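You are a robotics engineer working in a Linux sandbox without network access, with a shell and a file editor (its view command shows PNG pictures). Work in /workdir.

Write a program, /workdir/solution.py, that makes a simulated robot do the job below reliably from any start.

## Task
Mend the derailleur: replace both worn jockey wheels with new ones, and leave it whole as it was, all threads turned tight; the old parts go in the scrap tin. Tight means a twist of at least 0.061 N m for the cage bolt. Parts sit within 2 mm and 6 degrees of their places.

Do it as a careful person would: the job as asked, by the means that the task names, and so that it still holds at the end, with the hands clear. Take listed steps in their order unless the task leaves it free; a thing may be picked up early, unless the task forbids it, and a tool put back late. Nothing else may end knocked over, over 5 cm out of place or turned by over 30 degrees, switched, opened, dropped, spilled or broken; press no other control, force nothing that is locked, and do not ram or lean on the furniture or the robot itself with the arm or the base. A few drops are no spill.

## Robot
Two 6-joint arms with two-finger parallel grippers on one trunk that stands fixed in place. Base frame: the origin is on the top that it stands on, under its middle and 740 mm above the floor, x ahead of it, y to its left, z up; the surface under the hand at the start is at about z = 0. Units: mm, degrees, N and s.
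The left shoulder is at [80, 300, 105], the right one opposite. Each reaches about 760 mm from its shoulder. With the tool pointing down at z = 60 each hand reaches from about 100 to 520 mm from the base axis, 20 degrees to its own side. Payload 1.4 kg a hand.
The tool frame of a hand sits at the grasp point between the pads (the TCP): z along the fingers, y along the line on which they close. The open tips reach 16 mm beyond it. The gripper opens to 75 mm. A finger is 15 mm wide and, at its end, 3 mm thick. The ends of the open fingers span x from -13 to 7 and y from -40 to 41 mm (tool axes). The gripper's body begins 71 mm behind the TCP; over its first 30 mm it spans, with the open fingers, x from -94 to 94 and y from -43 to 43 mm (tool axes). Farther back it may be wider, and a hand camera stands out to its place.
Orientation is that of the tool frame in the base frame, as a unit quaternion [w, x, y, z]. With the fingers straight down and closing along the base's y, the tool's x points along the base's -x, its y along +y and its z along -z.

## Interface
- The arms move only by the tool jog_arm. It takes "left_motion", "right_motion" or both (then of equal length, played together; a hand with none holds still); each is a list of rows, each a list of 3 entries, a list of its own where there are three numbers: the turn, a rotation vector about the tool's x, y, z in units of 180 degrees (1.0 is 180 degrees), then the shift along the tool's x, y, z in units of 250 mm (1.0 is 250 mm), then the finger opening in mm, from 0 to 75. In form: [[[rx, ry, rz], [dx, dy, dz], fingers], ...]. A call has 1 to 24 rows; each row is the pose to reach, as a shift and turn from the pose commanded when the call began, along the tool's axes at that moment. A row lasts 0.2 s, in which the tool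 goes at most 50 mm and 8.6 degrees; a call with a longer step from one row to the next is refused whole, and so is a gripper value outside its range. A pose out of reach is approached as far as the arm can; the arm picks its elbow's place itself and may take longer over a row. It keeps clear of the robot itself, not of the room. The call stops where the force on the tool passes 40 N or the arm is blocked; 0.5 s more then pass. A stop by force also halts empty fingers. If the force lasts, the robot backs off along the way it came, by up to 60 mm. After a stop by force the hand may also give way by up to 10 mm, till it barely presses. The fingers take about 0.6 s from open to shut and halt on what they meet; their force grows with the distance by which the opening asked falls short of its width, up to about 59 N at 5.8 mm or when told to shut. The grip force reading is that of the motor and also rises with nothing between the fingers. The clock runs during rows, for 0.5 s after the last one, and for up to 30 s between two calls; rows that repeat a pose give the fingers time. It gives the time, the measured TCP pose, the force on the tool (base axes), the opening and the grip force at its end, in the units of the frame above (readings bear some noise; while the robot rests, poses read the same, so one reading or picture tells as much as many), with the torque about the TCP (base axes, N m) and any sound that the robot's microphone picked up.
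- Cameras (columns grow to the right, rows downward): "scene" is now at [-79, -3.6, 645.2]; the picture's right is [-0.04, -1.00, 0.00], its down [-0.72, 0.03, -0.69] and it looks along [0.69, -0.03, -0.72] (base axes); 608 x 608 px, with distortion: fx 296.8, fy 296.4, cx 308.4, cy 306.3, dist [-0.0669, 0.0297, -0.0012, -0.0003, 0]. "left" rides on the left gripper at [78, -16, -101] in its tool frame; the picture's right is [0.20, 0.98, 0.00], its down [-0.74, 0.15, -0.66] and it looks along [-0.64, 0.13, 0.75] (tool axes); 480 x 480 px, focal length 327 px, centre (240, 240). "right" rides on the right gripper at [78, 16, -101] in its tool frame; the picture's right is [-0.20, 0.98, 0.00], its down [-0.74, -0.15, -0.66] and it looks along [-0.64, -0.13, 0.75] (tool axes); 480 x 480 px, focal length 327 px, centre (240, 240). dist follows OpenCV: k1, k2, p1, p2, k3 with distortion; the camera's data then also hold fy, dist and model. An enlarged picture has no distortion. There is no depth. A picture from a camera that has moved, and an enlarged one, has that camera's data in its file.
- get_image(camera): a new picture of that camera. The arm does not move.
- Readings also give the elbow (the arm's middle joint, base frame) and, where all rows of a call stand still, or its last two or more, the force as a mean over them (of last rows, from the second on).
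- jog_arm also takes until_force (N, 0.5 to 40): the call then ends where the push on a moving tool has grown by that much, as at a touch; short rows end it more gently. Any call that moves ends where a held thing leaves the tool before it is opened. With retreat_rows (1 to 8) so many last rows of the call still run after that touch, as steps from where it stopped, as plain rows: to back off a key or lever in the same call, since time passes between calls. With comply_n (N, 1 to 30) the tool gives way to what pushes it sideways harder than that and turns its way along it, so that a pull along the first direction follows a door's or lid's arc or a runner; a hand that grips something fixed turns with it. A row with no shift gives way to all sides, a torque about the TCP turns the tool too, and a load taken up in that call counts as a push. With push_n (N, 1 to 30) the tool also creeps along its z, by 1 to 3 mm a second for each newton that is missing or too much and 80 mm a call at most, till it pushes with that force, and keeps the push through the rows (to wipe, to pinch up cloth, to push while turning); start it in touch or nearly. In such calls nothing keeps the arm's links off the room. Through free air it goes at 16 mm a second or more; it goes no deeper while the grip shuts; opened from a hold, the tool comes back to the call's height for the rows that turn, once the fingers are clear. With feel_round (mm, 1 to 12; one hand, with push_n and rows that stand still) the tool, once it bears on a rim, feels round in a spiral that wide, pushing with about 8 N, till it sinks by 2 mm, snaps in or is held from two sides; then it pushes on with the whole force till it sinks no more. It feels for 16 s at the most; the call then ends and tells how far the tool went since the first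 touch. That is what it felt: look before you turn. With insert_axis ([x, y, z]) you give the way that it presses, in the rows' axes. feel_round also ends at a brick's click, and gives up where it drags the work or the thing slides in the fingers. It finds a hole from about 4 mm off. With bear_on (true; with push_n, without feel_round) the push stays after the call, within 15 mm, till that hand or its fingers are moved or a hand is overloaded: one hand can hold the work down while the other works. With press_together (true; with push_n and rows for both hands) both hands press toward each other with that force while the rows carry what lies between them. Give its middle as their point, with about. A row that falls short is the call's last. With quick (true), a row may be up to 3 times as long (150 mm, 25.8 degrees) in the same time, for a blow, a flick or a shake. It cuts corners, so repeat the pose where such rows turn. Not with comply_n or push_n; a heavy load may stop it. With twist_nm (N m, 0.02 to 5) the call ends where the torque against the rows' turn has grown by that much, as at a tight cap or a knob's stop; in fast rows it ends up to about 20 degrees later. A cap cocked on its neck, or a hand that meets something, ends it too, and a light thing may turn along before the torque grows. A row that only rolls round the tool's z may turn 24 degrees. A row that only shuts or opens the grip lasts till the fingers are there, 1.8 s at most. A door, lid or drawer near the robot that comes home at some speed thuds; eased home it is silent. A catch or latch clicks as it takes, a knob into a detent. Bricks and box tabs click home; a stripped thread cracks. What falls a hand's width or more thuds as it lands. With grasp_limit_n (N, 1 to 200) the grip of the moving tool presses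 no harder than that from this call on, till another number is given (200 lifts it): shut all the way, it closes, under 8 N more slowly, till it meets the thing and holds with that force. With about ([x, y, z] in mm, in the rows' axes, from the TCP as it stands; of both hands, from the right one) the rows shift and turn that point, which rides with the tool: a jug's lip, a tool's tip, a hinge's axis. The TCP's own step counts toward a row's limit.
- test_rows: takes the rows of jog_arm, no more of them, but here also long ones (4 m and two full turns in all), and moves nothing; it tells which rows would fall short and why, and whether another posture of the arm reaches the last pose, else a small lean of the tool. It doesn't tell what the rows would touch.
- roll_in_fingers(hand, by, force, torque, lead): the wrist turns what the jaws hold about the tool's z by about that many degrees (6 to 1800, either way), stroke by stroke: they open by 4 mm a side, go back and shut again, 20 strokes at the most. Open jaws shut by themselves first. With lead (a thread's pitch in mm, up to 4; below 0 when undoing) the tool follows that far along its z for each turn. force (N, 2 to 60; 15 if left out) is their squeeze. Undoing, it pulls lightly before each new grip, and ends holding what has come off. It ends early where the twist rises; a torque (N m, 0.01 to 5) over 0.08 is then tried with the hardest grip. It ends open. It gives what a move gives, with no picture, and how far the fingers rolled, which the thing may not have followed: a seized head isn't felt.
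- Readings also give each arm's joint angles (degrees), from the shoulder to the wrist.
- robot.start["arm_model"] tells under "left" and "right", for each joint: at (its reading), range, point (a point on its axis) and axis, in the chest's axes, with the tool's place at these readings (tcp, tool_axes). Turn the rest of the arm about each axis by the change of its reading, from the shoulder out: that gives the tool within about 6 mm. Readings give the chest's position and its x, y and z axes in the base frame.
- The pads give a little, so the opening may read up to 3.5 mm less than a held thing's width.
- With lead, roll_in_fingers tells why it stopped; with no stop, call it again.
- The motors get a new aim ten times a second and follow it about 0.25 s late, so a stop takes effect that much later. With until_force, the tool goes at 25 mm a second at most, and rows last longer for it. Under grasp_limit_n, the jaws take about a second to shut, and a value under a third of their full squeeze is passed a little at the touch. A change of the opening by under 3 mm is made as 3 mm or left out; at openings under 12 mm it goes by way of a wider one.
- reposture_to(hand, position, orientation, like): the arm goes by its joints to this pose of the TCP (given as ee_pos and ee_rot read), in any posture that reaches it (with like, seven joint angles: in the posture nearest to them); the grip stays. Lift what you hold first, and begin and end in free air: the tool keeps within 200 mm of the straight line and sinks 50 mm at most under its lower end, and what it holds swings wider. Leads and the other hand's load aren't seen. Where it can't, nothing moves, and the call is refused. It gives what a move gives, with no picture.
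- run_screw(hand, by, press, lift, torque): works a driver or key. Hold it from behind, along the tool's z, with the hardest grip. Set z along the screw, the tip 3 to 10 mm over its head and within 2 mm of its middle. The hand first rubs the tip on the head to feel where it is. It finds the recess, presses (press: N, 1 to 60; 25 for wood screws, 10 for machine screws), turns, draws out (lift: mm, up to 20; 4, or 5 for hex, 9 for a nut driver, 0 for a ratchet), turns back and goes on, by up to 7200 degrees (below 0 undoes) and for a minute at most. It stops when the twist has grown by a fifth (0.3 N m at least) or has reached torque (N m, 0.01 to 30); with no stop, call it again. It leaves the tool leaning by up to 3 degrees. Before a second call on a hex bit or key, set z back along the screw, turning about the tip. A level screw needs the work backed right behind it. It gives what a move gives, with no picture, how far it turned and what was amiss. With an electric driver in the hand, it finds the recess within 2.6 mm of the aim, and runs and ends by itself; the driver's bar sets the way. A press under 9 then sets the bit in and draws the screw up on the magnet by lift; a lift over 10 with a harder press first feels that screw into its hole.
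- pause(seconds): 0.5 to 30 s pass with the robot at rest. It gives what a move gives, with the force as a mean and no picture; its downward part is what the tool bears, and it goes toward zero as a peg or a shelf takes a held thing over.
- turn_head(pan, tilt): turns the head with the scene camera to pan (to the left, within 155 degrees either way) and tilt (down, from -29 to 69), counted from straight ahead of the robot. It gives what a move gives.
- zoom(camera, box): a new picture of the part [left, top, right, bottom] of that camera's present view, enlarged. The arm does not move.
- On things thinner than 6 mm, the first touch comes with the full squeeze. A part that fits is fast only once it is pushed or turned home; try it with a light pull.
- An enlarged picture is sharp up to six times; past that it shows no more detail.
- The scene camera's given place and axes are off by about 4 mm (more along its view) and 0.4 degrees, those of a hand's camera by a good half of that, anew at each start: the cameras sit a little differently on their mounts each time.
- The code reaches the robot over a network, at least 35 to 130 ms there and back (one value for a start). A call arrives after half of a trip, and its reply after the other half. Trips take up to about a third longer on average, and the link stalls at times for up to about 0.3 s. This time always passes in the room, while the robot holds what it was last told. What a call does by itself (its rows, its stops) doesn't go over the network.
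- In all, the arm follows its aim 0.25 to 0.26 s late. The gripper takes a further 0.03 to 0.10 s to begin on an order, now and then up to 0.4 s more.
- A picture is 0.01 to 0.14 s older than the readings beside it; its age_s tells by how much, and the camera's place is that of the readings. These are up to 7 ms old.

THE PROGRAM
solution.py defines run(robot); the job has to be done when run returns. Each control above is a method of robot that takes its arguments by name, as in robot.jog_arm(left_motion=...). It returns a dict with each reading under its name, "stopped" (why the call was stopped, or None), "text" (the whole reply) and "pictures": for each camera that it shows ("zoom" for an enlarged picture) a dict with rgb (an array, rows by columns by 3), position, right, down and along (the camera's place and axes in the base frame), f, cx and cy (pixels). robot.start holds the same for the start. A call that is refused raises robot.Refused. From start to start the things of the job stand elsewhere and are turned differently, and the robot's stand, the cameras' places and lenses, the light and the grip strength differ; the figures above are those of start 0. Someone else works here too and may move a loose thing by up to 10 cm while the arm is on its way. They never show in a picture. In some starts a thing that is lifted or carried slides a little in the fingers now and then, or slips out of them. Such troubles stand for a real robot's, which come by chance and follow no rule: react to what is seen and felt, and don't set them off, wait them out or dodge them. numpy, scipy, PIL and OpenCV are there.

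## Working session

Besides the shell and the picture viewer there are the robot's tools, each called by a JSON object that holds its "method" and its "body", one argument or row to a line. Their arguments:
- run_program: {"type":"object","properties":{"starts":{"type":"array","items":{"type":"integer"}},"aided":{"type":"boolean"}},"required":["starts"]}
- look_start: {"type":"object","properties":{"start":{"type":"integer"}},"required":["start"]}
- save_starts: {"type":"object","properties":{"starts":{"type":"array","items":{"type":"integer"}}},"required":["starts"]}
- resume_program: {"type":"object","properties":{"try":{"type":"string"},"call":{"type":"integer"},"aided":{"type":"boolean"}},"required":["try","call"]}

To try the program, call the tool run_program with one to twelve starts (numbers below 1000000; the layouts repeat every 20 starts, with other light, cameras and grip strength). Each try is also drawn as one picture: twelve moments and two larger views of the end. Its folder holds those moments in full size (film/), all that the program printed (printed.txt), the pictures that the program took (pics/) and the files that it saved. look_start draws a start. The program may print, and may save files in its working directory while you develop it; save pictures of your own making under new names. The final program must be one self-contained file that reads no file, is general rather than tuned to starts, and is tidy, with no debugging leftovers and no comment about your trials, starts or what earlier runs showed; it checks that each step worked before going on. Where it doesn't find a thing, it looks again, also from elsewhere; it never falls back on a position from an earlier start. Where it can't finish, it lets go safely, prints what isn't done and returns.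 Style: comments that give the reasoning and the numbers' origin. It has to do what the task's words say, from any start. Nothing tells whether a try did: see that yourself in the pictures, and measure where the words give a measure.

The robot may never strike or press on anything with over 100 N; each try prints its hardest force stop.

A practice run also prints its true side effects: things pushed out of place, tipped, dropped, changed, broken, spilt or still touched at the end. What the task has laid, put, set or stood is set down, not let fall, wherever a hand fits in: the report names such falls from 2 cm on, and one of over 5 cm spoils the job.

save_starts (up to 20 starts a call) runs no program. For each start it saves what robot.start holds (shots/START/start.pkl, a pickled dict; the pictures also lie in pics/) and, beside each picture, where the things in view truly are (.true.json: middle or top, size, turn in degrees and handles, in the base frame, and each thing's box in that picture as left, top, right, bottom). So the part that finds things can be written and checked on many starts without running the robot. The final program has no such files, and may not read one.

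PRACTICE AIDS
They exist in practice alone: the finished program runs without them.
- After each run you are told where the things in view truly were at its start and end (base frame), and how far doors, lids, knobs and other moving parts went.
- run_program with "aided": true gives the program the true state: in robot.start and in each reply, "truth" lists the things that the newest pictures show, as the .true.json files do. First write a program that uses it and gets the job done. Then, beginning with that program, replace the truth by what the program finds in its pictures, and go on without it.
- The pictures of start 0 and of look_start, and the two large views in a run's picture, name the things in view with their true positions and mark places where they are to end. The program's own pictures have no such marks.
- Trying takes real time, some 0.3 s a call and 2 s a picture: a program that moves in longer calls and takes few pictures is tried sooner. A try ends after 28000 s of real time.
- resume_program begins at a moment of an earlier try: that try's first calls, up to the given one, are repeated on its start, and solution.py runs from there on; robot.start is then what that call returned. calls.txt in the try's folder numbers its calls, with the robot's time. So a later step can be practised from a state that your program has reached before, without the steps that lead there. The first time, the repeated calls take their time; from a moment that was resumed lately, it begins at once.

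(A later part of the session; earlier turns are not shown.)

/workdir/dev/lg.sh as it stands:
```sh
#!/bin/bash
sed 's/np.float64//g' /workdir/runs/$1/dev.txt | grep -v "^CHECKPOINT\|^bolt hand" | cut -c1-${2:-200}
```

{"method": "run_program", "body": {
  "starts": [20,26,32,33,34,38,21,27],
  "aided": true
}}

```text
start 20: the program ran to its end; ended at 1701 s after 984 calls; force stops 0; side effects: none; picture: runs/032_start20/film.png
truly, at the start (base frame, mm): red jockey wheel middle [265.0, 90.0, 25.0], turned -90.0 degrees; red jockey wheel middle [265.0, 175.0, 25.0], turned -90.0 degrees; silver cage plate middle [295.0, -55.0, 56.0], turned -90.0 degrees; worn jockey wheel middle [295.0, -19.0, 50.0], turned -90.0 degrees; worn jockey wheel middle [295.0, -91.0, 50.0], turned -90.0 degrees; scrap tin top [380.0, -270.0, 13.0], turned -90.0 degrees; scrap tin middle [380.0, -270.0, 22.0], turned -90.0 degrees; yellow hex driver middle [420.0, -165.0, 71.0], turned -90.0 degrees; derailleur job board middle [335.0, -55.0, 25.0], turned -90.0 degrees; long-cage derailleur middle [349.0, -30.0, 32.0], turned -90.0 degrees; derailleur leaflet middle [594.0, -30.0, 133.0], turned -91.0 degrees
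truly, at the end (base frame, mm): red jockey wheel middle [295.0, -90.0, 50.0], turned -104.0 degrees; red jockey wheel middle [295.0, -19.0, 50.0], turned -168.0 degrees; silver cage plate middle [295.0, -54.0, 56.0], turned -91.0 degrees; cage bolt middle [295.0, -18.0, 57.0], turned -89.0 degrees; cage bolt middle [294.0, -90.0, 57.0], turned -85.0 degrees; worn jockey wheel middle [406.0, -269.0, 17.0], turned -145.0 degrees; worn jockey wheel middle [356.0, -270.0, 17.0], turned -131.0 degrees; scrap tin top [380.0, -270.0, 13.0], turned -90.0 degrees; scrap tin middle [380.0, -270.0, 22.0], turned -90.0 degrees; yellow hex driver middle [420.0, -165.0, 71.0], turned -90.0 degrees; derailleur job board middle [335.0, -55.0, 25.0], turned -90.0 degrees
Both jockey wheels are replaced and both bolts are tight.

start 26: the program ran to its end; ended at 1869 s after 1097 calls; force stops 0; side effects: none; picture: runs/032_start26/film.png
truly, at the start (base frame, mm): red jockey wheel middle [265.0, 190.0, 25.0], turned -90.0 degrees; red jockey wheel middle [265.0, 275.0, 25.0], turned -90.0 degrees; silver cage plate middle [295.0, 45.0, 56.0], turned -90.0 degrees; worn jockey wheel middle [295.0, 81.0, 50.0], turned -90.0 degrees; worn jockey wheel middle [295.0, 9.0, 50.0], turned -90.0 degrees; scrap tin top [380.0, -170.0, 13.0], turned -90.0 degrees; scrap tin middle [380.0, -170.0, 22.0], turned -90.0 degrees; long-cage derailleur middle [349.0, 70.0, 32.0], turned -90.0 degrees; yellow hex driver middle [420.0, -65.0, 71.0], turned -90.0 degrees; derailleur job board middle [335.0, 45.0, 25.0], turned -90.0 degrees; derailleur leaflet middle [585.0, 45.0, 133.0], turned -90.0 degrees
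truly, at the end (base frame, mm): red jockey wheel middle [294.0, 9.0, 50.0], turned -104.0 degrees; red jockey wheel middle [294.0, 80.0, 50.0], turned 165.0 degrees; silver cage plate middle [294.0, 44.0, 56.0], turned -90.0 degrees; cage bolt middle [294.0, 80.0, 57.0], turned -120.0 degrees; cage bolt middle [294.0, 8.0, 57.0], turned -102.0 degrees; worn jockey wheel middle [404.0, -167.0, 17.0], turned 167.0 degrees; worn jockey wheel middle [354.0, -170.0, 17.0], turned -134.0 degrees; scrap tin top [380.0, -170.0, 13.0], turned -90.0 degrees; scrap tin middle [380.0, -170.0, 22.0], turned -90.0 degrees; long-cage derailleur middle [348.0, 69.0, 32.0], turned -90.0 degrees
Both jockey wheels are replaced and both bolts are tight.

start 32: the program ran to its end; ended at 1253 s after 641 calls; force stops 0; side effects: none; picture: runs/032_start32/film.png
truly, at the start (base frame, mm): red jockey wheel middle [265.0, 40.0, 25.0], turned -90.0 degrees; red jockey wheel middle [265.0, 125.0, 25.0], turned -90.0 degrees; silver cage plate middle [295.0, -105.0, 56.0], turned -90.0 degrees; worn jockey wheel middle [295.0, -69.0, 50.0], turned -90.0 degrees; worn jockey wheel middle [295.0, -141.0, 50.0], turned -90.0 degrees; scrap tin top [380.0, -320.0, 13.0], turned -90.0 degrees; scrap tin middle [380.0, -320.0, 22.0], turned -90.0 degrees; yellow hex driver middle [420.0, -215.0, 71.0], turned -90.0 degrees; derailleur job board middle [335.0, -105.0, 25.0], turned -90.0 degrees; long-cage derailleur middle [349.0, -80.0, 32.0], turned -90.0 degrees; derailleur leaflet middle [591.0, -75.0, 133.0], turned -88.0 degrees
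truly, at the end (base frame, mm): red jockey wheel middle [296.0, -140.0, 50.0], turned -106.0 degrees; red jockey wheel middle [296.0, -68.0, 50.0], turned -166.0 degrees; silver cage plate middle [296.0, -104.0, 56.0], turned -90.0 degrees; cage bolt middle [296.0, -69.0, 57.0], turned -88.0 degrees; cage bolt middle [296.0, -141.0, 57.0], turned -108.0 degrees; worn jockey wheel middle [405.0, -318.0, 17.0], turned -148.0 degrees; worn jockey wheel middle [354.0, -318.0, 17.0], turned -138.0 degrees; scrap tin top [380.0, -320.0, 13.0], turned -90.0 degrees; scrap tin middle [380.0, -320.0, 22.0], turned -90.0 degrees; yellow hex driver middle [420.0, -215.0, 71.0], turned -90.0 degrees; derailleur job board middle [335.0, -105.0, 25.0], turned -90.0 degrees
Both jockey wheels are replaced and both bolts are tight.

start 33: the program ran to its end; ended at 1535 s after 883 calls; force stops 0; side effects: none; picture: runs/032_start33/film.png
truly, at the start (base frame, mm): red jockey wheel middle [215.0, 90.0, 25.0], turned -90.0 degrees; red jockey wheel middle [215.0, 175.0, 25.0], turned -90.0 degrees; silver cage plate middle [245.0, -55.0, 56.0], turned -90.0 degrees; worn jockey wheel middle [245.0, -19.0, 50.0], turned -90.0 degrees; worn jockey wheel middle [245.0, -91.0, 50.0], turned -90.0 degrees; scrap tin top [280.0, -182.0, 13.0], turned -177.0 degrees; yellow hex driver middle [370.0, -165.0, 71.0], turned -90.0 degrees; scrap tin middle [280.0, -182.0, 22.0], turned -177.0 degrees; derailleur job board middle [285.0, -55.0, 25.0], turned -90.0 degrees; derailleur leaflet middle [532.0, -24.0, 133.0], turned -90.0 degrees; long-cage derailleur middle [299.0, -30.0, 32.0], turned -90.0 degrees
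truly, at the end (base frame, mm): red jockey wheel middle [245.0, -92.0, 50.0], turned -126.0 degrees; red jockey wheel middle [244.0, -20.0, 50.0], turned 160.0 degrees; silver cage plate middle [244.0, -56.0, 56.0], turned -90.0 degrees; cage bolt middle [244.0, -20.0, 57.0], turned -73.0 degrees; cage bolt middle [245.0, -92.0, 57.0], turned -92.0 degrees; worn jockey wheel middle [282.0, -206.0, 17.0], turned -48.0 degrees; worn jockey wheel middle [277.0, -157.0, 17.0], turned -34.0 degrees; scrap tin top [280.0, -183.0, 13.0], turned -177.0 degrees; scrap tin middle [280.0, -183.0, 22.0], turned -177.0 degrees; yellow hex driver middle [370.0, -166.0, 71.0], turned -90.0 degrees; derailleur job board middle [284.0, -56.0, 25.0], turned -90.0 degrees
Both jockey wheels are replaced and both bolts are tight.

start 34: the program ran to its end; ended at 305 s after 125 calls; force stops 0; side effects: none; picture: runs/032_start34/film.png
truly, at the start (base frame, mm): red jockey wheel middle [215.0, 90.0, 25.0], turned -90.0 degrees; red jockey wheel middle [215.0, 175.0, 25.0], turned -90.0 degrees; silver cage plate middle [245.0, -55.0, 56.0], turned -90.0 degrees; worn jockey wheel middle [245.0, -19.0, 50.0], turned -90.0 degrees; worn jockey wheel middle [245.0, -91.0, 50.0], turned -90.0 degrees; scrap tin top [260.0, -189.0, 13.0], turned -95.0 degrees; yellow hex driver middle [370.0, -165.0, 71.0], turned -90.0 degrees; scrap tin middle [260.0, -189.0, 22.0], turned -95.0 degrees; derailleur job board middle [285.0, -55.0, 25.0], turned -90.0 degrees; derailleur leaflet middle [552.0, -31.0, 133.0], turned -91.0 degrees; long-cage derailleur middle [298.0, -30.0, 32.0], turned -90.0 degrees
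truly, at the end (base frame, mm): red jockey wheel middle [215.0, 90.0, 25.0], turned -90.0 degrees; red jockey wheel middle [215.0, 175.0, 25.0], turned -90.0 degrees; silver cage plate middle [244.0, -55.0, 56.0], turned -90.0 degrees; cage bolt middle [274.0, -27.0, 16.0], turned 24.0 degrees; cage bolt middle [244.0, -91.0, 60.0], turned 109.0 degrees; worn jockey wheel middle [244.0, -19.0, 50.0], turned -90.0 degrees; worn jockey wheel middle [244.0, -90.0, 50.0], turned -90.0 degrees; scrap tin top [265.0, -190.0, 13.0], turned -95.0 degrees; scrap tin middle [265.0, -190.0, 22.0], turned -95.0 degrees; yellow hex driver middle [370.0, -165.0, 71.0], turned -90.0 degrees; derailleur job board middle [285.0, -55.0, 25.0], turned -90.0 degrees
Stopped: the left cage bolt is not between the fingers.  Not done: taking out the left cage bolt; taking out the right cage bolt; taking off the cage plate; scrapping the right worn wheel; scrapping the left worn wheel; fitting the right new wheel; fitting the left new wheel; putting the cage plate back; starting the right cage bolt; starting the left cage bolt; tightening the left cage bolt; tightening the right cage bolt.

start 38: the program ran to its end; ended at 1334 s after 709 calls; force stops 0; side effects: none; picture: runs/032_start38/film.png
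truly, at the start (base frame, mm): red jockey wheel middle [215.0, 140.0, 25.0], turned -90.0 degrees; red jockey wheel middle [215.0, 225.0, 25.0], turned -90.0 degrees; silver cage plate middle [245.0, -5.0, 56.0], turned -90.0 degrees; worn jockey wheel middle [245.0, 31.0, 50.0], turned -90.0 degrees; worn jockey wheel middle [245.0, -41.0, 50.0], turned -90.0 degrees; scrap tin top [330.0, -220.0, 13.0], turned -90.0 degrees; scrap tin middle [330.0, -220.0, 22.0], turned -90.0 degrees; yellow hex driver middle [370.0, -115.0, 71.0], turned -90.0 degrees; long-cage derailleur middle [299.0, 20.0, 32.0], turned -90.0 degrees; derailleur leaflet middle [551.0, -29.0, 133.0], turned -89.0 degrees; derailleur job board middle [285.0, -5.0, 25.0], turned -90.0 degrees
truly, at the end (base frame, mm): red jockey wheel middle [246.0, -41.0, 50.0], turned -66.0 degrees; red jockey wheel middle [245.0, 31.0, 50.0], turned -174.0 degrees; silver cage plate middle [245.0, -5.0, 56.0], turned -89.0 degrees; cage bolt middle [245.0, 31.0, 57.0], turned -118.0 degrees; cage bolt middle [246.0, -41.0, 57.0], turned -88.0 degrees; worn jockey wheel middle [356.0, -218.0, 17.0], turned -150.0 degrees; worn jockey wheel middle [305.0, -220.0, 17.0], turned -136.0 degrees; scrap tin top [330.0, -220.0, 13.0], turned -90.0 degrees; scrap tin middle [330.0, -220.0, 22.0], turned -90.0 degrees; yellow hex driver middle [370.0, -115.0, 71.0], turned -90.0 degrees; long-cage derailleur middle [299.0, 20.0, 32.0], turned -90.0 degrees
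Both jockey wheels are replaced and both bolts are tight.

start 21: the program ran to its end; ended at 1410 s after 726 calls; force stops 0; side effects: none; picture: runs/032_start21/film.png
truly, at the start (base frame, mm): red jockey wheel middle [265.0, 140.0, 25.0], turned -90.0 degrees; red jockey wheel middle [265.0, 225.0, 25.0], turned -90.0 degrees; silver cage plate middle [295.0, -5.0, 56.0], turned -90.0 degrees; worn jockey wheel middle [295.0, 31.0, 50.0], turned -90.0 degrees; worn jockey wheel middle [295.0, -41.0, 50.0], turned -90.0 degrees; scrap tin top [380.0, -220.0, 13.0], turned -90.0 degrees; scrap tin middle [380.0, -220.0, 22.0], turned -90.0 degrees; yellow hex driver middle [420.0, -115.0, 71.0], turned -90.0 degrees; long-cage derailleur middle [349.0, 20.0, 32.0], turned -90.0 degrees; derailleur job board middle [335.0, -5.0, 25.0], turned -90.0 degrees; derailleur leaflet middle [594.0, -29.0, 133.0], turned -87.0 degrees
truly, at the end (base frame, mm): red jockey wheel middle [298.0, -41.0, 50.0], turned -160.0 degrees; red jockey wheel middle [296.0, 31.0, 50.0], turned 175.0 degrees; silver cage plate middle [297.0, -5.0, 56.0], turned -89.0 degrees; cage bolt middle [297.0, 31.0, 57.0], turned -83.0 degrees; cage bolt middle [298.0, -41.0, 57.0], turned -101.0 degrees; worn jockey wheel middle [407.0, -220.0, 17.0], turned -142.0 degrees; worn jockey wheel middle [354.0, -221.0, 17.0], turned -137.0 degrees; scrap tin top [381.0, -220.0, 13.0], turned -90.0 degrees; scrap tin middle [381.0, -220.0, 22.0], turned -90.0 degrees; yellow hex driver middle [422.0, -113.0, 71.0], turned -90.0 degrees
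Both jockey wheels are replaced and both bolts are tight.

start 27: the program ran to its end; ended at 387 s after 176 calls; force stops 0; side effects: none; picture: runs/032_start27/film.png
truly, at the start (base frame, mm): red jockey wheel middle [265.0, 190.0, 25.0], turned -90.0 degrees; red jockey wheel middle [265.0, 275.0, 25.0], turned -90.0 degrees; silver cage plate middle [295.0, 45.0, 56.0], turned -90.0 degrees; worn jockey wheel middle [295.0, 81.0, 50.0], turned -90.0 degrees; worn jockey wheel middle [295.0, 9.0, 50.0], turned -90.0 degrees; scrap tin top [380.0, -170.0, 13.0], turned -90.0 degrees; scrap tin middle [380.0, -170.0, 22.0], turned -90.0 degrees; long-cage derailleur middle [349.0, 70.0, 32.0], turned -90.0 degrees; yellow hex driver middle [420.0, -65.0, 71.0], turned -90.0 degrees; derailleur job board middle [335.0, 45.0, 25.0], turned -90.0 degrees; derailleur leaflet middle [591.0, 48.0, 133.0], turned -89.0 degrees
truly, at the end (base frame, mm): red jockey wheel middle [265.0, 190.0, 25.0], turned -90.0 degrees; red jockey wheel middle [265.0, 275.0, 25.0], turned -90.0 degrees; silver cage plate middle [296.0, 44.0, 56.0], turned -90.0 degrees; cage bolt middle [298.0, 82.0, 61.0], turned 143.0 degrees; cage bolt middle [295.0, 9.0, 60.0], turned 98.0 degrees; worn jockey wheel middle [296.0, 80.0, 50.0], turned -88.0 degrees; worn jockey wheel middle [295.0, 9.0, 50.0], turned -88.0 degrees; scrap tin top [380.0, -170.0, 13.0], turned -90.0 degrees; scrap tin middle [380.0, -170.0, 22.0], turned -90.0 degrees; long-cage derailleur middle [349.0, 69.0, 32.0], turned -90.0 degrees
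Stopped: the left cage bolt is not between the fingers.  Not done: taking out the left cage bolt; taking out the right cage bolt; taking off the cage plate; scrapping the right worn wheel; scrapping the left worn wheel; fitting the right new wheel; fitting the left new wheel; putting the cage plate back; starting the right cage bolt; starting the left cage bolt; tightening the left cage bolt; tightening the right cage bolt.
```

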